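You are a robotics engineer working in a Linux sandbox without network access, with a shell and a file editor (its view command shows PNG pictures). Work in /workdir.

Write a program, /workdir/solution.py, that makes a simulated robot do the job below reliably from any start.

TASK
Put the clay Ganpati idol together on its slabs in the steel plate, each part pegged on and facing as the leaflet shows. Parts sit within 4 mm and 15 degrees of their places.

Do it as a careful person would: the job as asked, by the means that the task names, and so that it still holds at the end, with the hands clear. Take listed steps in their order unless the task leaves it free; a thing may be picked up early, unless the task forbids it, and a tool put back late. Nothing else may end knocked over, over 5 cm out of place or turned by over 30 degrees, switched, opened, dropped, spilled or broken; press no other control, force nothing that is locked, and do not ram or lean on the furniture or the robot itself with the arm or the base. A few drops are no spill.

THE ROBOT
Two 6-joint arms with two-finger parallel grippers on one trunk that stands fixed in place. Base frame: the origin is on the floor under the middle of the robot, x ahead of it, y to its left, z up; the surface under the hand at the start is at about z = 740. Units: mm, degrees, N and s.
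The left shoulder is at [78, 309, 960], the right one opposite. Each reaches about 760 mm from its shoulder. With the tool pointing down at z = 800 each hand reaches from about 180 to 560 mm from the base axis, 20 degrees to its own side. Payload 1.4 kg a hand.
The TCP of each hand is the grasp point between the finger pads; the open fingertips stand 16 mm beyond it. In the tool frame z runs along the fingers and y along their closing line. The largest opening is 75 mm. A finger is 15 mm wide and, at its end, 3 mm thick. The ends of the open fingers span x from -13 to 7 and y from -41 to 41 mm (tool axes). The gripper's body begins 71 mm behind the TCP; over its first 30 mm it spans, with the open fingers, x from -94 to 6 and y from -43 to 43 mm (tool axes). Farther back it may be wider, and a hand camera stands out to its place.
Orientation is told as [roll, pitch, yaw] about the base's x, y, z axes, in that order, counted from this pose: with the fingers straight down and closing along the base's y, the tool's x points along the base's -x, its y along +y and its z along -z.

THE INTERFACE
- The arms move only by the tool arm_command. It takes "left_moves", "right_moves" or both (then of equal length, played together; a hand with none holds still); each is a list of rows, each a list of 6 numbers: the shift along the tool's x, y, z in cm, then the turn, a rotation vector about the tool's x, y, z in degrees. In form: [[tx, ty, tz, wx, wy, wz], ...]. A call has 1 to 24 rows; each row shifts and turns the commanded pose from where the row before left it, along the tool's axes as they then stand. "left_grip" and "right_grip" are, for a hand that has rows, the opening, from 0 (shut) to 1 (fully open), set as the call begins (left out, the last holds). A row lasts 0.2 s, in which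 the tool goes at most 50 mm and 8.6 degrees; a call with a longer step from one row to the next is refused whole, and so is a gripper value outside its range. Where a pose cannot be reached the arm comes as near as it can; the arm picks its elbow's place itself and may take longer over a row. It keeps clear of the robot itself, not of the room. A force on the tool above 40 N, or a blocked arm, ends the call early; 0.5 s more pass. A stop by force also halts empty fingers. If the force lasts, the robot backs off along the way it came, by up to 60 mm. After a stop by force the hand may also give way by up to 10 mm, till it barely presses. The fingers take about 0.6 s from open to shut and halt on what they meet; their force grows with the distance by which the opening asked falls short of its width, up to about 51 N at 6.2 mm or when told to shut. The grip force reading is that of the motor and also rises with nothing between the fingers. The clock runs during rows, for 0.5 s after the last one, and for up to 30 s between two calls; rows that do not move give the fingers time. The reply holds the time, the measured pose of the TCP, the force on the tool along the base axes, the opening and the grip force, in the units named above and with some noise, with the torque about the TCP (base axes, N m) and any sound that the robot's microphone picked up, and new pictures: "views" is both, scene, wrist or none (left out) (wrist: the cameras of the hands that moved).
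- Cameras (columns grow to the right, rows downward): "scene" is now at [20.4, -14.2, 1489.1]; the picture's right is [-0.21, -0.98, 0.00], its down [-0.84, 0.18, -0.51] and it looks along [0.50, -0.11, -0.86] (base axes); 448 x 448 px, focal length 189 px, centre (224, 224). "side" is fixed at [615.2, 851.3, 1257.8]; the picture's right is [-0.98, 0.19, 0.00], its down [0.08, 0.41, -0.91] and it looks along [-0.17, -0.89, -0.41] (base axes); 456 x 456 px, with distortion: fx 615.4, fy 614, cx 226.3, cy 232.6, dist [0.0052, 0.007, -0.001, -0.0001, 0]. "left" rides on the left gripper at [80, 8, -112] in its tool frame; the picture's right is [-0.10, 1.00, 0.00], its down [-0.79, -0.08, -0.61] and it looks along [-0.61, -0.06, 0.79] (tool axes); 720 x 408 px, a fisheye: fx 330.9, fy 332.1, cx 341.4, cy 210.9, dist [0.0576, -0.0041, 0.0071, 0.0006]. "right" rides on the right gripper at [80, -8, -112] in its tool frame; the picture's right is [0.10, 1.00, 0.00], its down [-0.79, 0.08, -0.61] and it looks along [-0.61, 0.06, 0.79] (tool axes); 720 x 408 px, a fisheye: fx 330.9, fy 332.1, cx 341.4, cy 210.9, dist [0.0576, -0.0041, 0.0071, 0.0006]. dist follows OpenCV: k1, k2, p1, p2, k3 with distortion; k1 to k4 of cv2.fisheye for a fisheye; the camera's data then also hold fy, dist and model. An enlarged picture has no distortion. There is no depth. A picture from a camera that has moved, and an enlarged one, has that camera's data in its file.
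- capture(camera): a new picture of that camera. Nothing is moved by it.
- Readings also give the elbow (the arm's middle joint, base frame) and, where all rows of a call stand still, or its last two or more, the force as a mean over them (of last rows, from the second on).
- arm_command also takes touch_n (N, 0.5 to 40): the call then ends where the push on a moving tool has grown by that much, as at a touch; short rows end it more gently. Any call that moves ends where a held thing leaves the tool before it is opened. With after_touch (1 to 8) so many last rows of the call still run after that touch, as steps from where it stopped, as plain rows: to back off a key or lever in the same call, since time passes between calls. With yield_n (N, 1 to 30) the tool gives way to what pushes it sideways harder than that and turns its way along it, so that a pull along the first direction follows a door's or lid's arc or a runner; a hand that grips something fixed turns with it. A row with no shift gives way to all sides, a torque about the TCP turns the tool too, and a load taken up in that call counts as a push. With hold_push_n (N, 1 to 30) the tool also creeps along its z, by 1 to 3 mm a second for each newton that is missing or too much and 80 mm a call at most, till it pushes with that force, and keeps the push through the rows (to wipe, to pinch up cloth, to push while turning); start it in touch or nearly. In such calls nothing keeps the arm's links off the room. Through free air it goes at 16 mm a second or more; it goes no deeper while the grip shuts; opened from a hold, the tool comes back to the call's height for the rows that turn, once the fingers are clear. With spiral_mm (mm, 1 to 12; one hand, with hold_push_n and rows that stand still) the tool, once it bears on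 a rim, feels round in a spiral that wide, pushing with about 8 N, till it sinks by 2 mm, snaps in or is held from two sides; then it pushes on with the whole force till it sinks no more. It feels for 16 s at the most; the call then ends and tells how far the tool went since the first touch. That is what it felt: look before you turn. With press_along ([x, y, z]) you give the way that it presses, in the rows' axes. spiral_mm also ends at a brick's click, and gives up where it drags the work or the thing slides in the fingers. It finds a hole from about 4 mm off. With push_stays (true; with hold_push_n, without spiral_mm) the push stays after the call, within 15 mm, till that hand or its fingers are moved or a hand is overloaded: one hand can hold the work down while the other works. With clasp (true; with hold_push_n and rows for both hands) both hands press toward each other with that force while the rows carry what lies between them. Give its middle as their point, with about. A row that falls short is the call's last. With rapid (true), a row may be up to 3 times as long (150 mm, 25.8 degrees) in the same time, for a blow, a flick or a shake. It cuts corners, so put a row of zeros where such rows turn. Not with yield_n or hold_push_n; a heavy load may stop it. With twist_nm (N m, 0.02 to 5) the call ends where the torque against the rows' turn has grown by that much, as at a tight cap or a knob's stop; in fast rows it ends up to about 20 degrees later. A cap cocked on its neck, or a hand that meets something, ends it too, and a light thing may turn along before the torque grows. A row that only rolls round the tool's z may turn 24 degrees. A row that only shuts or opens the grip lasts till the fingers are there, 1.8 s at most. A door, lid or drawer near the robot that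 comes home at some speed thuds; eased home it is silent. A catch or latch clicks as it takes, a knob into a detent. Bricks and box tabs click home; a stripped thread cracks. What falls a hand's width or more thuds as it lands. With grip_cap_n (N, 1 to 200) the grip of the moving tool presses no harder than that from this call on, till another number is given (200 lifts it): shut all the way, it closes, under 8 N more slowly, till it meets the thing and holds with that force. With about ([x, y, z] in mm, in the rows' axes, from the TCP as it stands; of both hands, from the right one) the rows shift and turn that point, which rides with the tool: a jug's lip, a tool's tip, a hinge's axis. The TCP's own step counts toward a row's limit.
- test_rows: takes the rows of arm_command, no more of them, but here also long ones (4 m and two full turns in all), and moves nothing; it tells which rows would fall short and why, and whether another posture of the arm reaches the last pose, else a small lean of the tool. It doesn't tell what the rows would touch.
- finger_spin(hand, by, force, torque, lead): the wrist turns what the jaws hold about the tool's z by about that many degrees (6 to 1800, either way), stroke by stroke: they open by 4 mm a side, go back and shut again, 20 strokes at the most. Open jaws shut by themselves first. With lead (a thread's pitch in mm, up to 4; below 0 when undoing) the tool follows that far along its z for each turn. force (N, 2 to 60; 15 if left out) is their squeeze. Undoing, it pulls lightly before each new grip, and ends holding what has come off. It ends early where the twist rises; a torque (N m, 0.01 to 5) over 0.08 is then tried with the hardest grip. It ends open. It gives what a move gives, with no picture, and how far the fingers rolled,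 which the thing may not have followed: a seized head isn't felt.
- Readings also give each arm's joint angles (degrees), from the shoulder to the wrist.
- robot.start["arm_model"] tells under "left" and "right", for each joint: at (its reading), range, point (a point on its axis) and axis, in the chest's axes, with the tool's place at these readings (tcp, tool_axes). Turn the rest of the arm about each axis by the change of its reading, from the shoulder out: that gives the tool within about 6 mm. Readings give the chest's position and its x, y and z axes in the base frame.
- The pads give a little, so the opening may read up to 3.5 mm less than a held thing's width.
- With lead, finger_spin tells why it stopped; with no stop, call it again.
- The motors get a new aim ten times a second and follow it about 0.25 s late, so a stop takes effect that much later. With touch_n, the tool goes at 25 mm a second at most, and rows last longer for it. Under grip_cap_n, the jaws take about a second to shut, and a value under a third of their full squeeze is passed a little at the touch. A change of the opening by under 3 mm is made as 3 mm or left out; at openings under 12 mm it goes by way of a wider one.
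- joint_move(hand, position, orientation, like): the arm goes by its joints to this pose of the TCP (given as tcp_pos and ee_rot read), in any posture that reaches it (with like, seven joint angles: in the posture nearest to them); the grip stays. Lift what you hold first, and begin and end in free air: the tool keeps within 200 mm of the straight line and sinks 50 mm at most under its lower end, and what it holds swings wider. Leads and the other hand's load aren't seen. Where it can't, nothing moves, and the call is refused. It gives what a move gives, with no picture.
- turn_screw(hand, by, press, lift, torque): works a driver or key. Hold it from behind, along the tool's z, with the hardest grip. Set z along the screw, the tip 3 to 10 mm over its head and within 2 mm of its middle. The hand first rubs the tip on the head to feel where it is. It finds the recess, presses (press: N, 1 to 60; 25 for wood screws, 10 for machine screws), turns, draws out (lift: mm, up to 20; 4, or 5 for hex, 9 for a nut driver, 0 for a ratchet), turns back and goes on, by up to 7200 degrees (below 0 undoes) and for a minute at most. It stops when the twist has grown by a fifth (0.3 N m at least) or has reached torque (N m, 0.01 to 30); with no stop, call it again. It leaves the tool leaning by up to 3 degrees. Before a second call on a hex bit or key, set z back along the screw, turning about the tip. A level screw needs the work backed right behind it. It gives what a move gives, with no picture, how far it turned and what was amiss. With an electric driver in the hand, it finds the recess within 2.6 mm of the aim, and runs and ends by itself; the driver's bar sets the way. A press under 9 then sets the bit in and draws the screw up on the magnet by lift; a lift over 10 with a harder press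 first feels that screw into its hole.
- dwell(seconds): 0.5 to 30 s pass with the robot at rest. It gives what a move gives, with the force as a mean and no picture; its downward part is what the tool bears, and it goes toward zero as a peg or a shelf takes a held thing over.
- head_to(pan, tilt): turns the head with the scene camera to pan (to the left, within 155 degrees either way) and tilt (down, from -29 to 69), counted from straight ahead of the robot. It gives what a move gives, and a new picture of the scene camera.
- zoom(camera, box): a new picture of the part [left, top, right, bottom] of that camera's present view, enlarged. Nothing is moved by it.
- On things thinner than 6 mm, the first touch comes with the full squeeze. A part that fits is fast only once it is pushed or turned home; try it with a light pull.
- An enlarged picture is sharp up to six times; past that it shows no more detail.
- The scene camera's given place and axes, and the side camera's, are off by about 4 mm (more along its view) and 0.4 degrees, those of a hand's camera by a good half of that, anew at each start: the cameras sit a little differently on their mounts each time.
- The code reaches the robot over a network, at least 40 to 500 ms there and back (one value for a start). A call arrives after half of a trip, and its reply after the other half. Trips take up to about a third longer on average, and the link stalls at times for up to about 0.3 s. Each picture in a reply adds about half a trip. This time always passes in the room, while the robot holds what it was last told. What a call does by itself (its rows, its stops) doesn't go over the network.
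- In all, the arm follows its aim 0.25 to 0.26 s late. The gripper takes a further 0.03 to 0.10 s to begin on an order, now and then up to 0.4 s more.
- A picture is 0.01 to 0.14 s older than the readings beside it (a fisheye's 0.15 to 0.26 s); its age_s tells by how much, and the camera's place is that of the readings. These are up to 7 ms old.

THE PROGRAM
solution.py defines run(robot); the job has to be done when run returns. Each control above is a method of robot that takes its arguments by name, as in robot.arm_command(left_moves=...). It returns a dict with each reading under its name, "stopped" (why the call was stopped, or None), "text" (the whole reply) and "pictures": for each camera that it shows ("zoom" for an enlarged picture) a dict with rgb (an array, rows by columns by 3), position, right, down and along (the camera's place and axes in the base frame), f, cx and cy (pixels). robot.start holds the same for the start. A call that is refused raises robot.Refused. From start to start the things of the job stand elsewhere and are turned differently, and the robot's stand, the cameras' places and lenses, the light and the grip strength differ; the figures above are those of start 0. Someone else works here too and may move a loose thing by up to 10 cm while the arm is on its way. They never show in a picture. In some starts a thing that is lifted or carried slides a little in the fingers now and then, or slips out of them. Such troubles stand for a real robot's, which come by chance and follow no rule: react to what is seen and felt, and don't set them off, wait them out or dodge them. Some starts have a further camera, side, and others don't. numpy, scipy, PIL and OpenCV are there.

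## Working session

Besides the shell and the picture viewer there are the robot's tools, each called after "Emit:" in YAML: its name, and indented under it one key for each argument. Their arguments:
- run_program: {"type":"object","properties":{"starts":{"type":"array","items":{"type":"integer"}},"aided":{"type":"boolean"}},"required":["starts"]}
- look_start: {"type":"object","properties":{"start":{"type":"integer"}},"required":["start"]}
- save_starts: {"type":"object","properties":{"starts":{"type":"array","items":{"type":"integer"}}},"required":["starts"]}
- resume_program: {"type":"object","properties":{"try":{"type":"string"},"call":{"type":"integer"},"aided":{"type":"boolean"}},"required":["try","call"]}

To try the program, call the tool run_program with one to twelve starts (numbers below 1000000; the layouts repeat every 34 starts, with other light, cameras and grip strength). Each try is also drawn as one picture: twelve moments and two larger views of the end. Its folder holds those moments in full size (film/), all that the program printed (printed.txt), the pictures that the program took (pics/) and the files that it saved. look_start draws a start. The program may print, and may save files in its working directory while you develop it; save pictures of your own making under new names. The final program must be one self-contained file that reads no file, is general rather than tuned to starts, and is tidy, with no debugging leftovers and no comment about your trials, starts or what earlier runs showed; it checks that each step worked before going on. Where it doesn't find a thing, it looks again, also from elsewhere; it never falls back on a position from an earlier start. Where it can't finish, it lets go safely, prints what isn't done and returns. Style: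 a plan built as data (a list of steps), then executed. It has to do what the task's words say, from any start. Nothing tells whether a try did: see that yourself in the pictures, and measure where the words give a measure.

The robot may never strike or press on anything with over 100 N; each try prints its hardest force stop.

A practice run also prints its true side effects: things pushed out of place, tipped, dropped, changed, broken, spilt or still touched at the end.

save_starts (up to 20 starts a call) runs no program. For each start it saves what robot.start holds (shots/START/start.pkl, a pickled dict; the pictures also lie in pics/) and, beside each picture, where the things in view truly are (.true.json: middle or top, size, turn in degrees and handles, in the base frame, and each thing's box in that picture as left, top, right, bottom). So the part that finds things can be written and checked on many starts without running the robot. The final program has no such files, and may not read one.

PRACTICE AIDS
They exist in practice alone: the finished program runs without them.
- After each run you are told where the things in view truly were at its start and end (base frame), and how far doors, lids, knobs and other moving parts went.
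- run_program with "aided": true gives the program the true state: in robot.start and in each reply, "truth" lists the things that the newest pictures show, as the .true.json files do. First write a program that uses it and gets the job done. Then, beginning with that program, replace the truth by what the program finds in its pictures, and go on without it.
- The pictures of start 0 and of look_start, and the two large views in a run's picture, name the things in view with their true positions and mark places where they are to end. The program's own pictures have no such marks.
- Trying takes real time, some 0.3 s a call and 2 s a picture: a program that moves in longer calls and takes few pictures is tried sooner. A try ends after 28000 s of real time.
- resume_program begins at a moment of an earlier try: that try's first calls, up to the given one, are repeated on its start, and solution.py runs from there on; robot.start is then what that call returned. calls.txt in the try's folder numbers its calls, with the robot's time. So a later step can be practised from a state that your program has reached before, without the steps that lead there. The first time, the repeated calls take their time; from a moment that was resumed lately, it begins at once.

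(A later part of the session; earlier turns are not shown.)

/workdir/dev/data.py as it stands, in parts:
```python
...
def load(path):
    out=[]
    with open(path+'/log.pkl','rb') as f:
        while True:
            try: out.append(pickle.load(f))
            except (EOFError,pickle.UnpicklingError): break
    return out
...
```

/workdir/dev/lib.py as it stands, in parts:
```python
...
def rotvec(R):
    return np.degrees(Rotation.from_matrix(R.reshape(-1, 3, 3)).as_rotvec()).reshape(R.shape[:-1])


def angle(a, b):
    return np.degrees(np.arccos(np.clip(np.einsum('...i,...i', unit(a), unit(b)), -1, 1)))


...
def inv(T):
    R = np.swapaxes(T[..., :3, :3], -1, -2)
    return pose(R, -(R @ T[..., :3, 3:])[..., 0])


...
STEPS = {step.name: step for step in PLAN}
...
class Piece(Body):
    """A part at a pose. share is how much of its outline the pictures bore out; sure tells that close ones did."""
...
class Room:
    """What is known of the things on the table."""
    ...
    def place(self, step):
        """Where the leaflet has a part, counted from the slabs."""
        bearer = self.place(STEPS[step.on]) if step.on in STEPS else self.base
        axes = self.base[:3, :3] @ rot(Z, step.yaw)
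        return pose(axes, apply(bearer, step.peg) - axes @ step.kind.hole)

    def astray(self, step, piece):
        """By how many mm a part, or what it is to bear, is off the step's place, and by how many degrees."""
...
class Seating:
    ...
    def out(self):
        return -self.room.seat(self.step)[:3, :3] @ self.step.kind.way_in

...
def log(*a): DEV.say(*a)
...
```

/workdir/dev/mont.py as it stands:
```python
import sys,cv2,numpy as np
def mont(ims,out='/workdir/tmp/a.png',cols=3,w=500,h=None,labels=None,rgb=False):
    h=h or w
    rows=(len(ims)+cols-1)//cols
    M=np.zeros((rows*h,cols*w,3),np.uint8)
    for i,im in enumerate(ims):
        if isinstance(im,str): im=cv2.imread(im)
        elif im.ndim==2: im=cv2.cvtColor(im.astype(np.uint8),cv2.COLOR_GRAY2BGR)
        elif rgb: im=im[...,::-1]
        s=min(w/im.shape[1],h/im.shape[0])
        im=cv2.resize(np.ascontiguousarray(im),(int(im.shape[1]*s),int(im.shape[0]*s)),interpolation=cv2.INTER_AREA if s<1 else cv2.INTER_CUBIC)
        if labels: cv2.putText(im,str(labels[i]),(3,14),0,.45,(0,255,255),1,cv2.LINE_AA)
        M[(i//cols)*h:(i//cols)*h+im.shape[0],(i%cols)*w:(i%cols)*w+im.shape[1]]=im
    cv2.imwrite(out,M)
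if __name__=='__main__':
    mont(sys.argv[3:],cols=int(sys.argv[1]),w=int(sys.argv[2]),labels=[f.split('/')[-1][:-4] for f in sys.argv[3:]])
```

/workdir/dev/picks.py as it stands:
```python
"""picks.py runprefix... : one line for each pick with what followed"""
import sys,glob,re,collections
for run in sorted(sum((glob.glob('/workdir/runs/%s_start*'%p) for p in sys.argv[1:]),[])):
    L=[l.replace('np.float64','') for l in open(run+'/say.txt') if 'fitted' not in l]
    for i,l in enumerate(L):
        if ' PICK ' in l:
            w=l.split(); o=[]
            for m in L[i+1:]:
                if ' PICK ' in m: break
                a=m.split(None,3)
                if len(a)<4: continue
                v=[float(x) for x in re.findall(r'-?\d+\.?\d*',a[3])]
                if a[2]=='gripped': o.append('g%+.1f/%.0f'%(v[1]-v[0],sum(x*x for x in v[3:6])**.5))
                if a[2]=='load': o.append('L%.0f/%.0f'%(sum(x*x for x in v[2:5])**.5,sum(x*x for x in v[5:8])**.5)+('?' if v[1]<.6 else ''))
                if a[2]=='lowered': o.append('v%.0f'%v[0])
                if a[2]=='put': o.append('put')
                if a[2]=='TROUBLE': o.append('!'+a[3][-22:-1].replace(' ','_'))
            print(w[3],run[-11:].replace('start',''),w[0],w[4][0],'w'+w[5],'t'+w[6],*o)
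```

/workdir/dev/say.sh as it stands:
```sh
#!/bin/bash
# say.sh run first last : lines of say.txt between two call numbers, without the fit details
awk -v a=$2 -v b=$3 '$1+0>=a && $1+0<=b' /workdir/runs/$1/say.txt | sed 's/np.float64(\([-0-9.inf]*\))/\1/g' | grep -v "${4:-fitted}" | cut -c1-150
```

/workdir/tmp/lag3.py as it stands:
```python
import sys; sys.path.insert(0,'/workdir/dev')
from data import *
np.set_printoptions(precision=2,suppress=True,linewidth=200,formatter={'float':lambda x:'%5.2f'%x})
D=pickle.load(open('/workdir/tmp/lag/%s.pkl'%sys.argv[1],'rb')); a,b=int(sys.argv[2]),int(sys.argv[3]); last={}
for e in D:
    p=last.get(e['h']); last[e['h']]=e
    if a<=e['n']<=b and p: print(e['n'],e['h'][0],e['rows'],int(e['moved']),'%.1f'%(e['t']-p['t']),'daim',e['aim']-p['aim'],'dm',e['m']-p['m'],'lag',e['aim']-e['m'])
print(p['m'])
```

```bash
cd /workdir && cat > tmp/yaw.py <<'E'
import sys; sys.path.insert(0,'/workdir/dev')
from data import *
import lib
names=['right leg','left leg','chest','blessing arm','open-handed arm','head','trunk','right ear','left ear']
for run in sys.argv[1:]:
    print(run,' '.join('%9s'%n[:9] for n in names)); prev=None; rows=[]
    with open('/workdir/runs/%s/log.pkl'%run,'rb') as f:
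        while True:
            try: e=pickle.load(f)
            except Exception: break
            if e['_name']=='state':
                S=e['state']['seated']
                if 'chest' in S and list(S)!=prev:
                    r=Room(S['slabs'][1],[],[]); out=[]
                    for n in names:
                        if n in S:
                            p=Piece(STEPS[n].kind,S[n][1]); yaw=rotvec((p.T@inv(r.place(STEPS[n])))[:3,:3])[2]; out.append('%5.1f/%3.1f'%(yaw,r.astray(STEPS[n],p)[0]))
                    print('%11s'%list(S)[-1][:11],*out)
                prev=list(S)
E
python tmp/yaw.py 020_start36 020_start42 020_start44 020_start49 020_start51 020_start35| grep -v "^      chest\|^blessing\|^      modak"
```

```text
020_start36 right leg  left leg     chest blessing  open-hand      head     trunk right ear  left ear
open-handed   0.5/0.4  -0.5/0.9  -2.0/2.1   0.7/0.7  -0.1/1.5
  right ear  -0.1/0.3  -0.7/1.2  -0.3/1.0   0.9/1.1   1.0/1.0  -1.1/1.7
   left ear  -0.1/0.5  -0.1/0.9  -1.0/1.5  -0.3/0.4   0.1/1.4  -1.3/2.1  -0.9/1.8
       halo   0.2/0.2   0.1/0.8  -1.4/1.5   0.3/0.7   0.5/1.0  -2.3/2.0  -1.4/1.9
       head   0.4/0.3  -0.0/0.9  -0.7/0.9   0.4/0.7   0.3/1.0  -0.4/0.4  -1.5/2.7  -0.4/2.5
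      trunk   0.2/0.2   0.0/0.8  -0.9/1.1   0.6/0.6   0.8/0.9  -0.8/0.9  -1.3/1.0  -1.6/2.9  -0.9/2.5
020_start42 right leg  left leg     chest blessing  open-hand      head     trunk right ear  left ear
open-handed   2.4/1.1  -1.6/0.9   0.2/0.6   0.0/1.4  -0.0/0.8
       head   3.6/1.4  -1.4/1.5   0.3/0.9  -0.4/1.5   0.7/1.5   0.2/1.3
      trunk   3.0/1.3  -1.0/1.1  -1.3/1.8  -0.0/1.3   0.3/1.4  -5.6/3.3  -3.9/2.3
  right ear   3.5/1.5  -1.0/1.1   1.3/1.8  -0.0/1.4   1.1/1.8  -5.5/3.1  -6.4/3.0   0.1/2.4
   left ear   3.4/1.4  -1.0/1.1  -2.7/2.7  -0.0/1.4   0.2/1.2  -6.4/3.4  -4.4/3.6  -2.2/3.7   0.1/1.4
      crown   3.0/1.3  -0.8/1.0  -2.6/2.4  -0.3/1.1  -0.3/1.1  -6.1/3.4  -4.5/3.5  -0.7/3.4   0.1/2.0
020_start44 right leg  left leg     chest blessing  open-hand      head     trunk right ear  left ear
open-handed   0.7/0.2  -0.5/1.0   0.2/0.6  -0.1/0.5   0.2/1.4
       head   0.2/0.3   0.2/0.9   0.1/0.8  -0.3/0.5   0.8/1.7  -1.6/1.5
      trunk   0.4/0.3  -0.3/0.9   0.0/0.8  -0.1/0.4   0.2/1.6  -1.6/1.6  -1.3/1.7
  right ear   0.8/0.4  -0.3/0.9  -0.2/0.8   0.6/0.6   0.2/1.6  -1.8/1.6  -1.9/1.7  -0.7/2.6
   left ear  -0.1/0.3  -0.7/1.0  -0.8/1.4   0.6/0.6  -0.2/1.6  -3.0/2.2  -2.9/1.9  -0.6/2.3   0.5/1.9
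      crown  -0.1/0.3  -0.6/1.0  -0.8/1.5   0.2/0.6  -0.1/1.3  -3.1/2.0  -3.1/2.1  -0.3/2.8   0.5/2.3
      crown   0.6/0.1  -0.9/0.5   0.1/0.6  -0.1/0.2   3.7/2.3  -1.5/1.6  -1.9/2.0   0.8/2.7
020_start49 right leg  left leg     chest blessing  open-hand      head     trunk right ear  left ear
open-handed   0.1/0.6  -1.1/0.8  -1.6/1.2  -0.1/0.5  -0.4/1.5
       head  -0.4/0.5  -0.4/1.0  -1.8/1.5  -1.1/0.4  -0.5/1.4  -0.4/1.8
      trunk  -0.3/0.3  -0.2/1.0  -2.3/1.8  -0.2/0.5  -0.4/1.5  -0.9/2.3   0.5/2.0
  right ear  -0.4/0.1  -0.2/1.0  -0.8/1.2  -0.2/0.5  -0.4/1.5   0.3/1.5   2.1/1.8   1.7/2.4
020_start51 right leg  left leg     chest blessing  open-hand      head     trunk right ear  left ear
open-handed   0.2/0.3  -0.1/0.6  -0.1/0.8   0.8/0.6  -0.0/1.2
       head  -0.2/0.3   0.6/0.8   0.1/0.8  -0.2/0.7  -0.2/1.7  -0.1/0.7
      trunk   0.0/0.3   0.6/0.9  -0.3/0.4   0.4/0.6   0.1/1.4  -1.0/0.9  -0.5/1.8
  right ear  -0.0/0.4   0.6/0.9   0.5/0.5   0.0/0.6   0.0/1.4  -0.3/0.6   0.9/2.1   2.2/3.0
   left ear  -0.4/0.4  -0.1/0.6   0.2/0.5   0.1/0.6  -0.3/1.6  -0.7/0.9   0.2/2.0   2.6/3.0  -0.4/2.1
      crown  -0.6/0.4  -0.1/0.6  -0.1/0.4   0.0/0.4  -0.5/1.7  -0.5/0.8  -0.6/1.6   1.2/2.7  -0.4/2.5
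020_start35 right leg  left leg     chest blessing  open-hand      head     trunk right ear  left ear
open-handed  -0.4/0.2  -1.0/0.8  -0.1/0.7   0.1/0.8  -0.5/1.6
       head  -1.0/0.4  -0.5/0.9  -0.4/0.8  -0.5/0.3  -0.3/1.4  -0.2/1.1
      trunk  -1.1/0.7  -0.4/1.2  -0.2/0.5  -0.9/0.6  -0.6/1.7  -3.1/2.1  -1.7/1.8
  right ear  -0.3/0.3  -0.9/1.1   0.0/0.5   0.4/0.6  -0.6/1.7  -2.3/1.9  -1.0/1.7   2.0/2.5
   left ear  -0.3/0.3  -0.6/1.1  -0.3/0.6   0.6/0.5  -0.0/1.7  -3.2/2.4  -0.8/2.2   1.1/2.8  -1.2/2.5
      crown  -0.6/0.5  -0.1/0.9  -0.1/0.5  -0.8/0.3  -0.5/1.4  -3.4/2.2   0.1/2.0   0.7/2.5  -1.1/2.5
       halo  -0.4/0.5   0.1/1.1  -0.6/0.9  -0.5/0.3  -0.1/1.5  -3.5/2.5  -1.0/2.3   0.5/2.9  -1.5/2.5
```

```bash
cd /workdir && python dev/show.py 020_start49 c 1391 1472 | awk '{printf "%s %s %.1f %s %s %s %s\n",$1,$2,$3,$4,$5,$6,$7}' | tr '\n' ';' ; echo; python tmp/lag3.py 020_start49 1428 1437; python dev/picks.py 020 | grep -i "ear\|trunk" | cut -c1-170
```

```text
1391 18.5 2.0 0.0 [0.2 0.3 0.5];1392 15.9 1.3 2.4 [-0.2 0.1 0.1];1393 11.7 2.0 3.2 [-0.8 -0.4 0.;1394 5.2 0.9 1.7 [-1.9 0.3 0.5];1395 4.8 1.0 6.3 [-2. -0.1 2.6];1396 14.0 0.0 0.0 [1.5 0.2 0.1];1397 9.6 1.0 -0.9 [ 0.3 -0.8;1398 5.8 1.0 -1.2 [ 1. -0.5;1399 1.9 1.0 -1.6 [2.5 0.8 0.3];1400 0.5 1.7 -1.0 [ 1.8 0.4;1421 38.6 4.1 0.0 [-0.1 -0.2 0.3];1422 27.0 0.8 -0.5 [ 2.1 0.7;1423 17.3 1.4 0.7 [-0.2 0.8 -0.1];1424 7.1 0.4 1.5 [0. 0.3 0.2];1425 -0.1 0.2 1.4 [-0.8 0.8 0.1];1427 18.8 1.7 0.0 [-0.7 -0.5 -0.2];1428 14.6 1.4 0.8 [-3.1 -1.3 0.2];1429 11.5 1.6 2.8 [-0.5 -0.3 0.5];1430 6.5 0.6 2.8 [1.1 0.4 0.8];1431 3.3 0.7 4.5 [-1.2 -0.6 3.1];1432 3.2 0.9 7.7 [-1. -0.5 3.2];1436 14.0 0.0 0.0 [-0.2 0.2 0.8];1437 8.2 0.7 -2.3 [-0.2 -0.1 -0.1];1438 5.7 1.1 -1.3 [2.3 0.3 0.3];1439 2.3 1.8 -1.2 [ 0.8 0.8;1440 0.6 2.3 -0.5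 [-0.3 -0.7 0.2];1457 36.0 4.4 0.0 [-0.1 -0.1 0.2];1458 27.1 0.7 2.1 [-0.2 -0.3 0.9];1459 16.6 2.1 2.6 [-1.1 0.7 -0.3];1460 4.2 1.3 1.2 [-1. -0.7 -0.3];1461 0.7 1.1 1.9 [-3. -1.2 -0.1];1464 19.4 2.5 0.0 [-0.7 -0.2 0.1];1465 16.0 1.4 1.6 [ 0. -0.2;1466 11.4 2.1 2.0 [-0.5 0.9 0.3];1467 7.2 2.0 2.8 [ 0.2 -0.5;1468 2.9 1.2 3.5 [-1.5 -0.8 1.;1469 2.7 0.9 6.1 [-2.4 -0.8 2.6];1472 8.0 0.0 0.0 [-0.6 0.2 0.2];
1428 l 4 1 2.3 daim [-0.46  0.23  0.60 -0.69  0.74 -0.61] dm [-0.34  0.25  0.45 -1.04  0.53 -0.25] lag [ 0.05  0.53  0.15 -0.09  0.04 -0.37]
1429 l 4 1 1.5 daim [ 0.47  0.67 -0.38 -0.68 -0.55  0.01] dm [ 0.35  0.61 -0.42 -0.17 -0.15 -0.28] lag [ 0.18  0.59  0.19 -0.60 -0.36 -0.08]
1430 l 5 1 1.6 daim [-0.06  0.65  0.47 -0.67  0.14  0.54] dm [ 0.00  0.58  0.22 -0.81 -0.12  0.69] lag [ 0.11  0.65  0.44 -0.46 -0.10 -0.23]
1431 l 4 1 1.5 daim [ 0.06  0.67 -0.01 -0.65  0.30 -0.55] dm [ 0.03  0.38  0.10 -0.18  0.07 -0.27] lag [ 0.14  0.94  0.33 -0.93  0.13 -0.51]
1432 l 3 1 1.3 daim [ 0.02  0.43 -0.18 -0.48 -0.33 -0.04] dm [-0.05  0.19 -0.34  0.36  0.01  0.05] lag [ 0.22  1.18  0.50 -1.76 -0.21 -0.59]
1433 l 7 1 2.0 daim [-0.30 -1.14 -0.48  1.69  0.18  0.67] dm [-0.15 -0.02 -0.40  0.31 -0.02  0.05] lag [ 0.07  0.05  0.41 -0.39 -0.02  0.02]
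1434 l 3 0 5.0 daim [ 0.00  0.00  0.00  0.00  0.00  0.00] dm [ 0.16 -1.18 -0.19 -0.56  0.22  0.15] lag [-0.09  1.23  0.60  0.17 -0.24 -0.12]
1435 l 2 0 1.1 daim [ 0.00  0.00  0.00  0.00  0.00  0.00] dm [ 0.04  0.01 -0.01  0.00 -0.10  0.01] lag [-0.12  1.22  0.61  0.17 -0.13 -0.14]
1436 l 1 0 1.2 daim [ 0.00  0.00  0.00  0.00  0.00  0.00] dm [-0.09  0.43  0.15  0.23 -0.03 -0.01] lag [-0.04  0.79  0.47 -0.07 -0.10 -0.13]
1437 l 11 1 2.8 daim [-0.05 -1.67 -0.50  0.77  0.08  0.09] dm [-0.05 -0.75 -0.14  0.79  0.00 -0.05] lag [-0.04 -0.14  0.11 -0.08 -0.02  0.01]
[-1.40 57.83 58.49 80.34 50.52 103.16]
trunk 020_35 1363 l w13 t50 g+0.2/2 L4/5 L2/1 g-1.4/1 L1/3 L1/1 v-1
ear 020_35 1498 l w43 t32 g-2.0/3 L0/1 L2/0 g+0.6/1 L1/1 L1/1 v-1
ear 020_35 1631 r w14 t23 g-0.4/3 L2/11? L2/11 v-1
ear 020_36 1393 r w43 t37 g-1.5/3 L1/1 L1/2 v-1
ear 020_36 1477 l w42 t12 g-1.7/1 L1/1 L2/1 g+1.1/1 L1/2 L1/0 v-1
trunk 020_36 2125 l w19 t13 g+4.4/1 L2/9 L2/1 g-0.3/2 L1/3 L1/0 v-1
trunk 020_37 1359 l w32 t36 g-6.2/3 L4/17? L3/3 put
trunk 020_37 1427 r w9 t55 g+1.7/1 L1/4 L1/1 v-1
ear 020_37 1519 r w5 t50 g-2.5/2 L4/14 L1/2 v-0
ear 020_37 1653 r w14 t40 g-1.5/2 L3/15 L1/3 v0 !_is_no_way_to_take_it !_is_no_way_to_take_it !_is_no_way_to_take_it !_is_no_way_to_take_it !_is_no_way_to_take_it !_is_no
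trunk 020_42 1187 l w7 t56 g-0.9/1 L0/2 L1/4 g+0.0/1 L1/3 L1/1 v4 v-2 !trunk_unseated_False
ear 020_42 1388 r w44 t66 g-1.6/1 L2/1 L1/3 v-0
ear 020_42 1474 l w14 t12 g-0.3/1 L2/1 L1/1 put
ear 020_42 1535 r w5 t48 g-0.4/0 L2/6 L1/1? !s_slid_in_the_fingers L1/2 put
ear 020_42 1629 l w42 t3 g-1.7/2 L1/2 L1/1 v9 v-0
trunk 020_44 1118 l w7 t35 g-2.5/1 L6/23? L2/10 !not_where_it_was_seen L2/11 g+0.2/0 L1/1 L1/0 v-1
ear 020_44 1265 r w43 t37 g-1.7/1 L1/1 L1/1 put
ear 020_44 1338 r w5 t12 g+1.0/1 L1/1 L0/1 v-0
ear 020_44 1433 l w36 t12 g-0.4/1 L2/1 L1/2 !not_where_it_was_seen L0/1 !not_where_it_was_seen L0/1 !not_where_it_was_seen L0/1 !not_where_it_was_seen L1/1 !not_where_it_
modak 020_44 1866 r w19 t13 g-1.5/6 L7/4 L1/12 v4 v7 v3 v6 v6 v0 !rm_cannot_be_made_out !eft_ear_unseated_True L1/4 put !is_nowhere_to_be_seen
trunk 020_48 1562 l w19 t51 g-1.3/2 L1/1 L1/1 put
trunk 020_48 1628 r w9 t50 g-0.1/1 L8/13 !_now_the_measured_one
trunk 020_48 1724 l w19 t24 g-0.2/1 L1/1 L1/1 g-0.2/1 L1/2 L1/1 v-1
ear 020_48 1869 r w5 t12 g+0.9/2 L1/1 L1/2 v-0
ear 020_48 1957 l w44 t0 g-1.6/2 L1/1 L2/1 !not_where_it_was_seen L0/1 g+0.4/0 L1/2 L0/1 v-0
trunk 020_49 1220 l w9 t41 g-0.4/1 L1/3 L1/1 put
trunk 020_49 1288 l w9 t64 g-0.2/2 L2/6? L2/1 v-1
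ear 020_49 1376 l w42 t9 !omething_on_their_way
ear 020_49 1414 l w52 t5 g-52.1/17 !_on_it_as_they_should
ear 020_49 1452 l w41 t26 g-2.4/5 L1/0 L1/1 g+0.9/1 L1/2 L1/1 v-1
ear 020_49 1595 r w5 t48 g+5.4/2 L1/2 L1/3? !s_slid_in_the_fingers !_is_no_way_to_take_it !_is_no_way_to_take_it
ear 020_49 1739 r w15 t33 g-1.5/3 L2/6 L2/3 !omething_on_their_way L1/1 g-0.4/2 L1/2 L3/1 v7 v12 v11 v11 v12 v7 !s_not_go_onto_its_peg L2/3 v11 v9 v11 v11 v11 v-1 !ft_ear
trunk 020_51 1155 l w7 t48 g-2.7/3 L5/17 L3/11 !not_where_it_was_seen L5/23 g-0.2/1 L0/4 L1/0 v-2
ear 020_51 1310 l w14 t24 g-0.1/2 L1/1 L1/3 put
ear 020_51 1372 r w5 t36 g+1.1/1 L1/2 L0/1 v-1
ear 020_51 1475 r w14 t24 g-0.5/2 L1/1 L0/1 put
ear 020_51 1533 r w5 t24 g+1.1/2 L4/3 L1/1 v-1
```

```bash
cd /workdir && for r in 42 51 36; do echo == $r; n=$(grep "STATE halo" runs/020_start$r/say.txt | head -1 | cut -d' ' -f1); bash dev/say.sh 020_start$r $n 9999 "seen \|direct\|detours\|AUDIT" | sed 's/array//g' | cut -c1-130 | head -$([ $r = 42 ] && echo 62 || echo 34); done
```

```text
== 42
1907 t2845 fitted idol [-0.  -0.  -0.1  0.3 -1.1 -0.1] cam [ 1.   1.3 -1.8] ('modak', ([-0.3,  0.3,  0.1, -0.2,  0.2, -0.3]))
1907 t2845 shares 0.84 0.89 [0.8 0.3]
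1907 t2845 STATE halo cpu 336
1918 t2862 PICK halo right 47 55
1925 t2879 sighted 0.98 [-0.8 -0.7  0.2] [-0.3  0.2 -0. ]
1934 t2891 sighted 0.58 [ 0.6  2.2 -0. ] [ 0.1 -0.1 -0.1]
1941 t2903 gripped 46.5 46.2 19.4 [-1.3 -2.2 -0.8]
1952 t2924 STOPPED stopped in row 4 (right hand): the held thing left the tool; the commanded pose is now the measured one
1953 t2925 STOPPED stopped in row 1 (right hand): the held thing left the tool; the commanded pose is now the measured one
1953 t2925 TROUBLE halo the right arm stopped in row 4 (right hand): the held thing left the tool; the commanded pose is now the m
1957 t2929 STATE halo cpu 347
1982 t2963 fitted idol [ 0.1  0.1 -0.1  0.4 -0.5  0.6] cam [-1.  -0.5  0.2] [ 0.5 -2.4  0.6] [-0.8 -0.9  1.5] ('modak', ([ 1. ,  0
1982 t2963 STATE halo cpu 352
1990 t2977 PICK halo right 16 62
1999 t2999 sighted 0.76 [ 0.9  1.  -0.6] [ 0.   0.1 -0.2]
2006 t3008 sighted 0.75 [-0.3  0.1  0.2] [0.1 0.  0. ]
2012 t3018 gripped 15.8 19.1 17.0 [ 7.1 -0.5  9.6]
2020 t3032 load 14 0.73 [ -4.1 -21.    5.6] [14.2 -1.7 -4.7] 15.8
2020 t3032 STATE halo cpu 364
2020 t3032 onward [(43.4, 'rest'), (9.9, 'pass')]
2031 t3046 load 14 0.5 [ 2.7  0.1 -2. ] [-0.7  0.9 -0.6] 15.8
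2037 t3054 sighted 0.76 [-1.6 -6.6 -6.5] [-1.1  0.2  0.2]
2042 t3061 sighted 0.73 [-0.7  1.4  0.8] [ 0.2  0.4 -0.1]
2049 t3071 sighted 0.74 [-0.5 -2.  -0.1] [-0.1  0.3 -0.2]
2058 t3085 gripped 10.2 8.9 19.8 [-0.5 -0.  -1.1]
2068 t3098 load 14 0.67 [-2.   0.1  4.4] [  0.3 -10.   -1.1] 8.9
2068 t3098 STATE halo cpu 368
2068 t3098 onward [(2.5, 'seat')]
2080 t3118 load 14 0.72 [ 1.3 -0.  -0.7] [0.  2.6 0.3] 8.9
2090 t3130 fitted idol [-0.2  0.3 -0.  -1.  -3.  -0.1] cam [-1.4 -2.1 -0.7] ('load', ([ 0.1,  1.6,  0.2, -2.1, -0.9,  0.7]))
2090 t3130 shares 0.78 0.94 [35.9 10.8  4.6]
2099 t3143 fitted idol [-0.2  0.2 -0.2  0.2  1.5 -0. ] cam [-0.9 -0.6 -0.6] ('load', ([ 0. ,  0.1,  0. , -0.1, -0. ,  0.6]))
2099 t3143 shares 0.78 0.91 [15.9  1.6  0.4]
2109 t3163 lowered 11.98
2112 t3164 fitted idol [ 0.1 -0.1 -0.  -0.6 -0.  -0.3] cam [-1.5 -0.9 -1.1] ('load', ([ 0.1,  0.4, -0.2, -0.1,  0.1, -0.6]))
2112 t3164 shares 0.72 0.89 [12.   2.8  0.7]
2122 t3179 fitted idol [ 0.   0.1 -0.1 -0.2 -0.1  0.1] cam [-1.7 -0.8 -0.9] ('load', ([-0.1, -0.3,  0.1,  0.4, -0. , -0.3]))
2122 t3179 shares 0.73 0.91 [15.2  3.6  0.9]
2128 t3193 lowered 10.98
2132 t3195 fitted idol [ 0.  -0.1 -0.   0.1 -0.2 -0.1] cam [-1.7 -0.8 -0.9] ('load', ([ 0.1,  0.7,  0. , -0. ,  0. , -0.2]))
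2132 t3195 shares 0.7 0.91 [11.2  3.   0.4]
2140 t3207 fitted idol [-0.1  0.2 -0.1  0.8  0.7  0.5] cam [-0.9  0.1 -0.3] ('load', ([-0.2,  0.3,  0.1,  0. , -0.1,  0.8]))
2140 t3207 shares 0.77 0.9 [19.   0.7  0.6]
2149 t3228 lowered 11.03
2153 t3230 fitted idol [ 0.2 -0.2 -0.  -1.3 -0.8 -0.3] cam [-2.1 -0.8 -0.7] ('load', ([ 0.1,  0.1, -0.1,  0.2,  0.2, -0.6]))
2153 t3230 shares 0.69 0.91 [11.3  4.4  1.1]
2162 t3247 fitted idol [-0.1  0.1 -0.1  0.4  0.3  0.5] cam [-1.8 -0.3 -0.2] ('load', ([ 0.1, -0.5, -0.1, -0. , -0. ,  0. ]))
2162 t3247 shares 0.77 0.89 [17.5  1.4  0.3]
2172 t3270 lowered 10.21
2176 t3272 fitted idol [ 0.1 -0.  -0.1 -0.2 -0.5 -0.8] cam [-1.7 -0.9 -0.9] ('load', ([-0.1,  0. , -0. , -0.2, -0. ,  0. ]))
2176 t3272 shares 0.64 0.89 [11.2  3.3  0.7]
2184 t3285 fitted idol [-0.1  0.1 -0.1  0.5  0.1  0.7] cam [-1.2 -0.8 -0.2] ('load', ([ 0. , -0.9, -0.1,  0.1,  0.1, -0.2]))
2184 t3285 shares 0.77 0.87 [16.8  2.3  0.7]
2190 t3301 lowered 10.68
2193 t3302 fitted idol [-0.  -0.1  0.1  0.   0.4 -0.5] cam [-1.2 -0.4 -0.8] ('load', ([ 0. ,  0. , -0. , -0.1, -0. ,  0.3]))
2193 t3302 shares 0.67 0.92 [11.2  4.2  1.3]
2204 t3319 fitted idol [-0.   0.1 -0.   0.6  0.3  0.1] cam [-0.7 -0.1 -0.5] ('load', ([-0.1, -0. ,  0.1,  0. , -0.1,  0.1]))
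2204 t3319 shares 0.79 0.9 [19.5  0.1  0.4]
2213 t3343 lowered 10.94
2216 t3344 fitted idol [ 0.1 -0.1 -0.1 -0.9 -0.6 -0.5] cam [-1.4 -0.6 -1.2] ('load', ([ 0.1,  1.4,  0.1,  0.1,  0. , -0.6]))
2216 t3344 shares 0.72 0.9 [11.1  4.7  0.7]
2223 t3359 TROUBLE halo it does not go onto its peg
== 51
1763 t2947 fitted idol [ 0.1  0.1  0.1 -0.1  0.1 -0.4] cam [-0.9  0.8  0.3] ('modak', ([-0. , -0.2,  0. ,  0.4, -0. ,  0.3]))
1763 t2947 shares 0.8 0.81 [2.8 1.2]
1763 t2947 STATE halo cpu 304
1775 t2965 PICK halo right 21 76
1784 t2990 sighted 0.84 [ 1.4  1.6 -0.5] [-0.  -0.2  0.1]
1793 t3004 sighted 0.73 [-0.6 -0.7 -0.7] [ 0.1 -0.2 -0.1]
1799 t3017 gripped 20.6 9.1 22.6 [-2.4 -2.1 -3.2]
1805 t3028 TROUBLE halo the fingers did not close on it as they should
1807 t3030 STATE halo cpu 315
1822 t3048 PICK halo right 10 84
1832 t3073 sighted 0.72 [ 0.2 -0.2  0.2] [-0.1 -0.3 -0.6]
1841 t3087 sighted 0.69 [-0.2 -0.5 -0.1] [-0.1 -0.  -0.2]
1848 t3100 gripped 10.2 8.7 20.4 [ 1.  -1.3 -0.8]
1858 t3118 load 14 0.62 [0.9 0.8 5.4] [ 1.  -6.7  1.5] 8.7
1858 t3118 STATE halo cpu 326
1858 t3118 onward [(43.8, 'rest'), (19.2, 'rest')]
1870 t3139 load 1 0.8 [-0.5 -0.2  2.4] [ 0.1 -2.8 -0.5] 8.7
1876 t3153 put down 4.47
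1882 t3164 STATE halo cpu 327
1896 t3190 PICK halo left 10 84
1903 t3210 sighted 0.67 [-2.2  2.1 -1.1] [-0.2 -0.  -0. ]
1911 t3223 sighted 0.75 [-0.7 -0.2 -0.5] [ 0.  -0.2  1.3]
1921 t3241 gripped 10.2 8.7 20.3 [ 0.2 -0.6  0.6]
1932 t3259 load 1 0.78 [-0.3 -0.8  1.8] [-0.2 -3.1 -0.3] 8.7
1932 t3259 STATE halo cpu 338
1932 t3259 onward [(3.5, 'seat')]
1938 t3269 load 14 0.74 [ 0.2 -0.2 -2.9] [-0.1  2.9  0.1] 8.7
1946 t3280 fitted idol [-0.1  0.1 -0.1  1.2  2.  -1.1] cam [ 1.7  1.4 -1.4] ('load', ([-0. , -3.6, -0.1, -0.4,  0.9,  2.3]))
1946 t3280 shares 0.73 0.97 [36.1  8.5  0.9]
1951 t3289 fitted idol [-0.1 -0.1  0.   0.3 -0.3 -0.2] cam [ 1.9  1.1 -1.5] ('load', ([ 0.1,  4.4, -0.5, -0.8,  0.4,  1.7]))
1951 t3289 shares 0.78 0.96 [19.8 11.8  5.1]
1961 t3317 lowered -1.06
1964 t3318 fitted idol [ 0.  -0.1  0.1 -0.8 -0.8  0.2] cam [ 1.1  0.4 -1.4] ('load', ([ 0.1, -0.1, -0.2, -0.2,  0.2,  0.3]))
1964 t3318 shares 0.75 0.97 [-0.3  1.1  0.3]
== 36
1696 t2332 fitted idol [-0.1 -0.1  0.1  0.3 -0.2  0.2] cam [-1.4  0.6  0.3] ('modak', ([-0.3,  0.7, -0. , -0.2,  0.2, -0. ]))
1696 t2332 shares 0.83 0.92 [1.2 0.5]
1696 t2332 STATE halo cpu 330
1705 t2345 PICK halo right 18 51
1712 t2365 sighted 0.9 [0.9 2.  1.3] [ 0.1 -0.   0.2]
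1718 t2372 sighted 0.88 [-0.5 -2.   0. ] [ 0.2 -0.4 -0.1]
1725 t2384 gripped 17.9 14.0 16.5 [-4.2 -0.1 -5.7]
1732 t2396 load 14 0.72 [ 0.3  0.6 -1.1] [ 6.1 -3.8 -6.8] 8.6
1732 t2396 STATE halo cpu 340
1732 t2396 onward [(47.7, 'rest'), (23.8, 'rest'), (13.5, 'rest')]
1742 t2409 load 14 0.75 [-0.9  0.2 -0.9] [ 0.1 -1.2 -0.2] 8.6
1749 t2422 put down 3.78
1755 t2430 STATE halo cpu 342
1801 t2481 PICK halo right 48 1
1808 t2498 sighted 0.98 [-0.9 -0.9  0.2] [ 0.1 -0.2 -0.2]
1814 t2505 sighted 0.98 [-0.4  0.5 -0.1] [0.1 0.1 0. ]
1820 t2516 gripped 48.0 47.9 17.0 [ 1.1 -0.9 -0.2]
1830 t2529 load 1 0.78 [ 6.1 -3.2 19.4] [ 1.4 18.   2.3] 47.9
1830 t2529 STATE halo cpu 367
1830 t2529 onward [(42.4, 'rest'), (11.6, 'pass')]
1838 t2540 load 14 0.6 [13.9  2.9 14.5] [-3.  30.  -2.4] 47.9
1844 t2547 sighted 0.06 [-2.5  0.3 -1. ] [-0.1  0.3  0.1]
1844 t2547 TROUBLE halo it is not where it was seen
1846 t2549 STATE halo cpu 369
1846 t2549 onward [(11.6, 'pass')]
1854 t2560 load 14 0.79 [95.7 -1.9  2.1] [ 2.1 83.  -3.2] 47.9
1860 t2568 sighted 0.83 [-0.7 -1.   0.2] [-1.   0.6  0.6]
1861 t2572 TROUBLE halo the left arm finds no way
1863 t2577 STATE halo cpu 373
1863 t2577 onward [(11.7, 'pass')]
1871 t2588 load 1 0.93 [0.1 0.1 0.4] [-0.1 -0.8 -0.3] 47.9
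1878 t2596 sighted 0.7 [ 0.   0.3 -1.2] [-0.1  0.6  0.6]
1883 t2604 sighted 0.66 [ 0.1  0.8 -0.1] [ 0.   0.4 -0.1]
1893 t2616 sighted 0.69 [-0.2 -1.5 -0.2] [-0.1  0.2 -0.4]
```

```bash
cd /workdir && cat tmp/ed.py && python dev/show.py 020_start42 2090 2099 2112 2216 && python - <<'E'
import cv2; im=cv2.imread('/workdir/tmp/a.png'); print(im.shape)
E
```

```text
def sub(f,a,b,n=1):
    p='/workdir/src/'+f if '/' not in f else f; s=open(p).read(); assert s.count(a)>=1,(f,a[:60]); assert n!=1 or s.count(a)==1,('many',f,a[:60]); open(p,'w').write(s.replace(a,b))
def cut(f,a,b,new):
    """replaces from a up to (not including) b; b None = end"""
    p='/workdir/src/'+f; s=open(p).read(); i=s.index(a); j=len(s) if b is None else s.index(b,i+1); open(p,'w').write(s[:i]+new+s[j:])
(760, 1520, 3)
```

View /workdir/tmp/a.png

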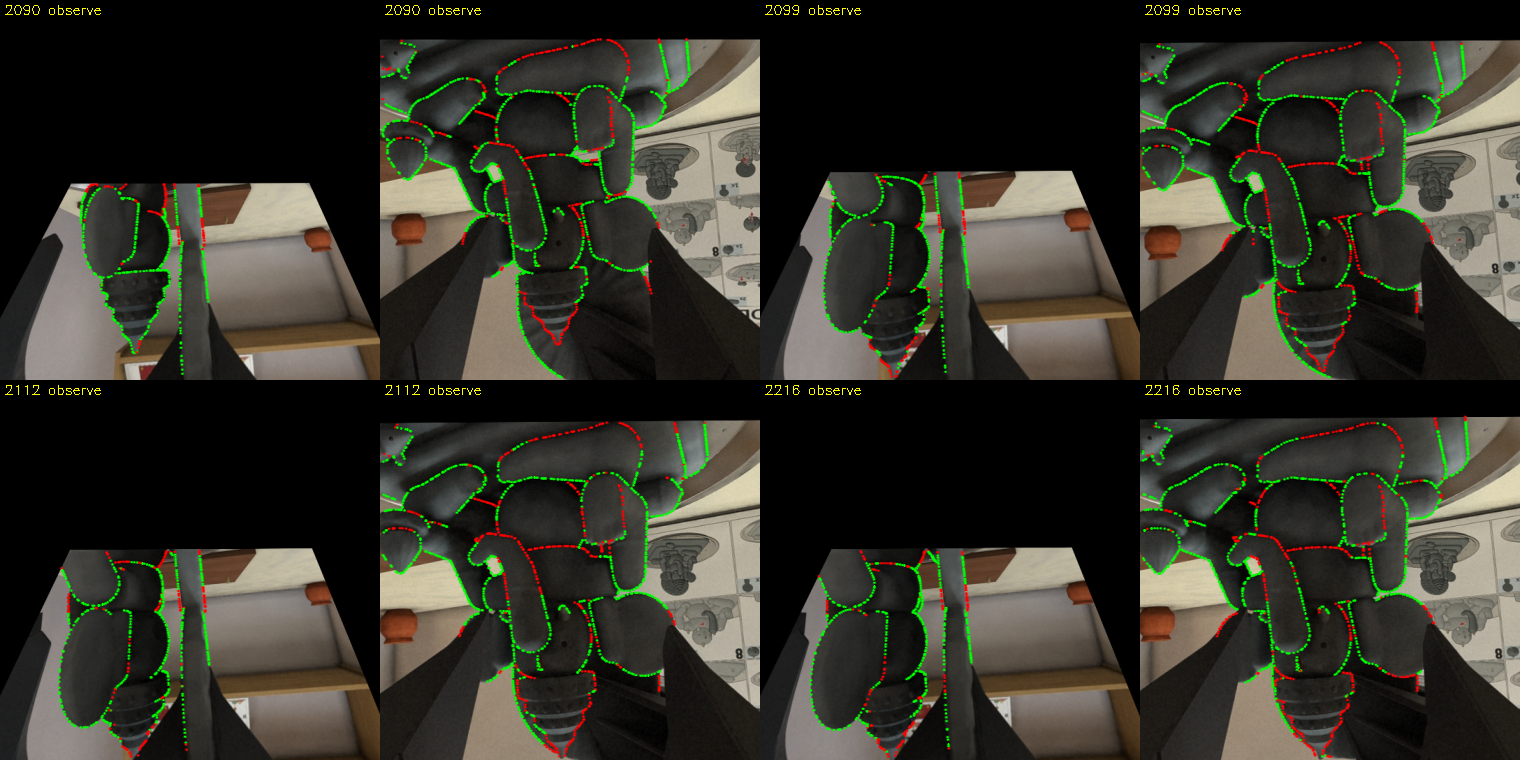

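```bash
cd /workdir; cat > tmp/hy.py <<'E'
import sys; sys.path.insert(0,'/workdir/dev')
from data import *
for run,a,b in (('020_start51',1760,1900),('020_start36',1690,1830),('020_start42',1900,2030)):
    for e in load('/workdir/runs/'+run):
        if e['_name'] in('confirm','sight') and a<e['_n']<b:
            k,T=e['shots'][-1]['things']['p']
            if k=='HALO': print(run,e['_n'],e['_name'],T[:3,3],'yaw %.1f tilt %.1f'%(np.degrees(np.arctan2(T[1,0],T[0,0])),angle(T[:3,2],Z)))
E
python tmp/hy.py; sed -n '/^def halo/,/^def /p' src/42_shapes.py; ls runs/020_start51; grep -n "halo\|board" runs/020_start51/*.txt | grep -v say.txt | head
```

```text
020_start51 1775 confirm [ 634.9 -498.   830.5] yaw -90.1 tilt 0.5
020_start51 1784 sight [ 636.3 -496.3  829.9] yaw -90.0 tilt 0.3
020_start51 1793 sight [ 635.7 -497.1  829.2] yaw -90.1 tilt 0.2
020_start51 1822 confirm [ 636.1 -497.9  830.1] yaw -82.8 tilt 0.4
020_start51 1832 sight [ 636.2 -498.1  830.4] yaw -83.4 tilt 0.2
020_start51 1841 sight [ 636.1 -498.6  830.3] yaw -83.6 tilt 0.2
020_start51 1896 confirm [563.5  94.8 827.5] yaw 1.0 tilt 0.3
020_start36 1705 confirm [ 635.8 -498.9  831.1] yaw -90.1 tilt 0.6
020_start36 1712 sight [ 636.7 -496.9  832.4] yaw -89.9 tilt 0.5
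020_start36 1718 sight [ 636.2 -498.9  832.4] yaw -90.0 tilt 0.0
020_start36 1768 confirm [ 463.3 -464.6  772.2] yaw 51.5 tilt 83.7
020_start36 1801 confirm [ 462.7 -467.8  760.6] yaw -127.3 tilt 91.2
020_start36 1808 sight [ 461.8 -468.7  760.8] yaw -127.5 tilt 91.1
020_start36 1814 sight [ 461.3 -468.2  760.7] yaw -127.5 tilt 91.3
020_start42 1918 confirm [ 636.8 -448.1  828.1] yaw -89.5 tilt 0.7
020_start42 1925 sight [ 636.1 -448.8  828.3] yaw -89.6 tilt 1.0
020_start42 1934 sight [ 636.7 -446.6  828.2] yaw -89.6 tilt 0.9
020_start42 1990 confirm [ 671.8 -446.8  760.5] yaw 86.3 tilt 104.0
020_start42 1999 sight [ 672.7 -445.8  759.9] yaw 86.2 tilt 104.1
020_start42 2006 sight [ 672.4 -445.7  760.1] yaw 86.2 tilt 104.1
def halo(p):
    p = mirror(p, X)
    disc = rounded(3, np.hypot(p[..., 0], p[..., 2] - 27.6) - 52.1, abs(p[..., 1] - 0.4) - 5.1)
    stem = outline(p[..., 0], p[..., 2], [(-30, -79), (23.8, -79), (24.0, -58.6), (17.2, -15), (-30, -15)])
    return blend(3, disc, rounded(3, stem, abs(p[..., 1]) - 7.6))


def slabs(p):
calls.txt
film
film.png
log.pkl
pics
printed.txt
say.txt
solution.py
runs/020_start51/printed.txt:2:halo: the fingers did not close on it as they should
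```

```bash
cd /workdir && cat src/49_recognise.py src/44_outlines.py; sed -n 1,118p src/10_geometry.py | grep -n "^def \|^class \|^[A-Z_, ]* = " 
```

```text
# ======================================================================== telling the loose parts and how they lie

class Piece(Body):
    """A part at a pose. share is how much of its outline the pictures bore out; sure tells that close ones did."""

    def __init__(self, kind, T, share=0.0, worth=0.0):
        super().__init__(kind.solid, T)
        self.kind, self.share, self.worth, self.sure = kind, share, worth, False


def set_down(kind, T, boards, way=-Z):
    """The pose moved along a way until the part rests on the table or a board."""
    points, way = apply(T, kind.solid.points[::7]), way / -way[2]
    drop = points[:, 2].min() - TABLE - 6
    for _ in range(2):
        drop = (points[:, 2] - level_at(boards, points + drop * way)).min()
    return shifted(T, drop * way)


def stood_up(R):
    return rot(np.cross(R[:, 2], Z), angle(R[:, 2], Z)) @ R


def unexplained(view, known):
    """The map of clay without what known bodies cover."""
    clay = view.clay.copy()
    for body in known:
        clay[silhouette(body, view, 1.5)] = 0
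    return clay


def suggestions(view, region, kinds, boards, whole):
    """Pieces whose outline suits a region of a picture that faces it, or a part of it; the likeliest first."""
    pieces = []
    for kind in kinds:
        level = BOARD - 6 + (-kind.low[2] if kind is HALO else 0.5 * kind.solid.radius)
        scale = view.scale(view.on_level(view.c, level))
        areas = region.sum() / scale ** 2 * np.array((0.7, 1.45) if whole else (0.15, 3))
        worth, axes, uv = likenesses(kind.solid, view, scale, region, areas)
        tilts = angle(axes[:, :, 2], Z)
        for pool, count in ((tilts < 17, 2), (tilts >= 17, 4)):
            for _ in range(count if kind.alike < ROUND else count // 2):
                if pool.any():
                    k = np.flatnonzero(pool)[worth[pool].argmax()]
                    R, centre = stood_up(axes[k]) if tilts[k] < 17 else axes[k], view.on_level(uv[k], level)
                    T = set_down(kind, pose(R, centre - R @ kind.solid.centre), boards, centre - view.eye)
                    pieces.append(Piece(kind, T, worth=worth[k] * (1.15 if tilts[k] < 17 else 1)))
                    like = angle(axes[:, :, 2], R[:, 2]) < 30
                    pool &= ~(like & ((angle(axes[:, :, 0], R[:, 0]) < 30) | (kind.alike == ROUND)))
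    return sorted(pieces, key=lambda piece: -piece.worth)[:14 if whole else 24]


def tested(pieces, views, known):
    """The pieces fitted to pictures from one side or more, the one that explains them best first."""
    gains = [unexplained(view, known) - 2 * (1 - view.clay) * view.rgb.any(2) for view in views]
    results = []
    for piece in pieces:
        upright, alone = piece.T[2, 2] > 0.999, len(views) == 1
        chain = loosely(piece.T, piece.centre, (1.5, 1.5, 15) if upright else 15, (6, 6, 1.5 if alone else 3))
        shots = [Shot(view, () if alone else loosely(view.T, piece.centre, 0, 0.8), {piece: (piece.solid, chain)}, known)
                 for view in views]
        fit(shots, np.maximum(piece.radius / np.array([9, 13, 20, 40]), [2.5, 2, 1.3, 1]), max(1.2, piece.radius / 28))
        share, length = agreement(shots, piece)
        result = Piece(piece.kind, end_of(chain), share, (share - 1) * length)
        for shot, gain in zip(shots, gains):
            scale = shot.picture.scale(pieces[0].centre)
            result.worth += gain[silhouette(result, shot.view)].sum() / scale ** 2 / 12
            if piece in shot.rims:
                outline = grown(marked(shot.view, shot.traced(piece)[2]), max(1.1, piece.radius / 28) * scale)
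                result.worth += norm(shot.view.edges[outline]).sum() / scale / 2
        result.worth -= len(views) * (piece.kind is not TRUNK) * min(angle(result.T[:3, 2], Z) / 3, 14)
        results.append(result)
    return sorted(results, key=lambda piece: -piece.worth)


def recognise(view, wanted, known, boards, possible):
    """Finds loose parts of the wanted kinds in a picture, apart from known bodies, where possible(piece) holds."""
    wanted, known, found = list(wanted), list(known), []
    for whole, least in ((True, 0.72), (False, 0.6), (False, 0.45)):
        options = []
        for blob in blobs(grown(grown(unexplained(view, known) > 0.5, -2), 2), 60) if wanted else ():
            uv = pixels_of(blob)
            centre = view.on_level((uv.min(0) + uv.max(0)) / 2, BOARD + 10)
            size = norm(uv.max(0) - uv.min(0)) / 2 / view.scale(centre)
            if 7 < size < 240 and possible(centre):
                close = view.facing(centre, size + 25, 1.6)
                region = close.repaint(view, np.uint8(blob)) > 0
                likely = tested(suggestions(close, region, dict.fromkeys(wanted), boards, whole), [close], known)
                options.append([piece for piece in likely if piece.worth > 0.75 * likely[0].worth or not whole])
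        while options := [rest for option in options if (rest := [piece for piece in option if piece.kind in wanted])]:
            best = options.pop(int(np.argmax([option[0].share for option in options])))[0]
            if best.share > least and best.worth > 0:
                wanted.remove(best.kind)
                known.append(front_kept(best, X - Z / 4))
                found.append(best)
    return found


def close_ups(piece, views):
    return [view.facing(piece.centre, 1.15 * piece.radius + 22, np.clip(90 / piece.radius, 1.4, 2.6)) for view in views]


def identify(piece, views, known, boards):
    """The piece as close pictures from several sides show it, whichever way it was thought to lie."""
    centre, views, pieces = piece.centre, close_ups(piece, views), [piece]
    for view in views:
        near = np.zeros(view.clay.shape, np.uint8)
        cv2.circle(near, np.int32(view.c), int((piece.radius + 10) * view.scale(centre)), 1, -1)
        region = (unexplained(view, known) > 0.5) & (near > 0)
        if region.sum() > 100:
            pieces += suggestions(view, region, [piece.kind], boards, False)
    best = tested(pieces, views, known)[0]
    count = 1 if piece.kind.alike > 1 else 2 if best.share > 0.87 else 10
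    axes = [R @ rot(Z, 360 * k / count) for R in (best.T[:3, :3], frame(Z, best.T[:3, 0])) for k in range(count)]
    pieces = [Piece(best.kind, pose(R, best.centre - R @ best.solid.centre)) for R in axes]
    return front_kept(tested(pieces, views, known)[0], piece.T[:3, 1])


def front_kept(piece, back):
    """The outlines of the halo and the belly don't tell their fronts; this takes their backs to point a given way."""
    if piece.kind in (HALO, BELLY):
        turns = piece.T @ pose(rot(Z, np.arange(0, 360, 180 if piece.kind is HALO else 1)))
        piece.T = turns[(turns[:, :3, 1] @ back).argmax()]
    return piece
# ======================================================================== clay and its outlines in a picture

LAYERS = ((4, 16), (16, 16), (16, 24), (24, 24), (24, 32), (32, 32), (32, 32), (32, 32), (32, 32), (32, 24), (24, 16),
          (16, 16), (16, 5))


@functools.cache
def filters():
    numbers = np.frombuffer(lzma.decompress(base64.b85decode(''.join(WEIGHTS.split()))), np.int8) / np.float32(64)
    pieces = np.split(numbers, np.cumsum([n for ins, outs in LAYERS for n in (9 * ins * outs, outs)]))
    return [(w.reshape(3, len(b), -1), b[:, None, None]) for w, b in zip(pieces[:-1:2], pieces[1::2])]


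def clay_maps(rgb):
    """A small U-Net's five maps: clay, and outlines of clay or pegs that face right, down, left and up."""
    def layer(x):
        weights, bias = next(stack)
        rows, stride = x.shape[1], x.shape[2] + 2
        flat = np.pad(x, ((0, 0), (1, 2), (1, 1))).reshape(len(x), -1)
        taps = np.concatenate([flat[:, k:k + (rows + 2) * stride] for k in range(3)])
        y = sum(weights[k] @ taps[:, k * stride:(k + rows) * stride] for k in range(3))
        return y.reshape(-1, rows, stride)[..., :-2] + bias

    def bent(x, layers=1):
        for _ in range(layers):
            x = layer(x)
            x = np.maximum(x, x / 10)
        return x

    def halve(x):
        return (x[:, ::2, ::2] + x[:, 1::2, ::2] + x[:, ::2, 1::2] + x[:, 1::2, 1::2]) / 4

    stack, (height, width) = iter(filters()), rgb.shape[:2]
    r, g, b = np.log(np.pad(np.moveaxis(rgb, 2, 0), ((0, 0), (0, -height % 16), (0, -width % 16)), 'edge')
                     + np.float32(12))
    light = (r + g + b) / 3
    levels = [bent(np.stack([1.5 * (light - 4.6), 3 * (r - b) - 1, 4 * (r + b - 2 * g),
                             8 * (light - cv2.GaussianBlur(light, (0, 0), 3))]), 2)]
    for layers in (2, 2, 1, 1):
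        levels.append(bent(halve(levels[-1]), layers))
    x = levels.pop()
    while levels:
        x = bent(levels.pop() + x.repeat(2, 1).repeat(2, 2))
    return np.moveaxis(expit(layer(x))[:, :height, :width], 0, 2)


def facings(ways):
    """How much directions in a picture face right, down, left and up."""
    ways = unit(ways)
    return np.maximum(np.concatenate([ways, -ways], -1), 0)


def sample(image, uv):
    """A picture's values at pixels (m, n, 2); nothing beyond its edges."""
    return cv2.remap(image, (uv - 0.5).astype(np.float32), None, cv2.INTER_LINEAR)


def nearest_edges(view, uv, across, reach):
    """For outline pixels with their normals (pixels a mm): how far out (mm) the like edge lies, and its strength."""
    fine = 0.5 / norm(across).mean()
    out = np.arange(-np.ceil(2.5 * reach / fine) - 2, np.ceil(2.5 * reach / fine) + 3) * fine
    answer = np.einsum('ijk,ik->ij', sample(view.edges, uv[:, None] + across[:, None] * out[:, None]), facings(across))
    answer = ndimage.gaussian_filter1d(answer, 1.2)
    before, here, after = answer[:, :-2], answer[:, 1:-1], answer[:, 2:]
    worth = (here >= before) * (here > after) * np.sqrt(here) * np.exp(-0.5 * (out[1:-1] / reach) ** 2)
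    best = np.arange(len(uv)), worth.argmax(1)
    between_samples = (before - after)[best] / np.minimum((before - 2 * here + after)[best], -1e-6) / 2
    return (out[1:-1][best[1]] + fine * np.clip(between_samples, -0.5, 0.5),
            np.clip(here[best] * 2.5 - 0.15, 0, 1) * (worth[best] > 0.01))
20:HANDS = ('left', 'right')
21:OTHER = {'left': 'right', 'right': 'left'}
22:SIDE = {'left': 1, 'right': -1}
23:X, Y, Z = np.eye(3)
24:TABLE = 740.0
25:RANDOM = np.random.default_rng(0)
28:class Trouble(Exception):
32:class OutOfReach(Trouble):
36:class Upset(Trouble):
40:class Lost(Trouble):
46:def norm(v):
50:def unit(v):
55:def turn(vector):
61:def rot(axis, degrees):
65:def rotvec(R):
69:def angle(a, b):
73:def pose(R=np.eye(3), p=(0, 0, 0)):
75:    T = np.zeros(np.broadcast_shapes(R.shape[:-2], p.shape[:-1]) + (4, 4))
80:def inv(T):
81:    R = np.swapaxes(T[..., :3, :3], -1, -2)
85:def apply(T, points):
93:def shifted(T, by):
97:def nudge(x):
102:def frame(z, x):
109:def bearing(azimuth, elevation):
114:def between(A, B, share):
```

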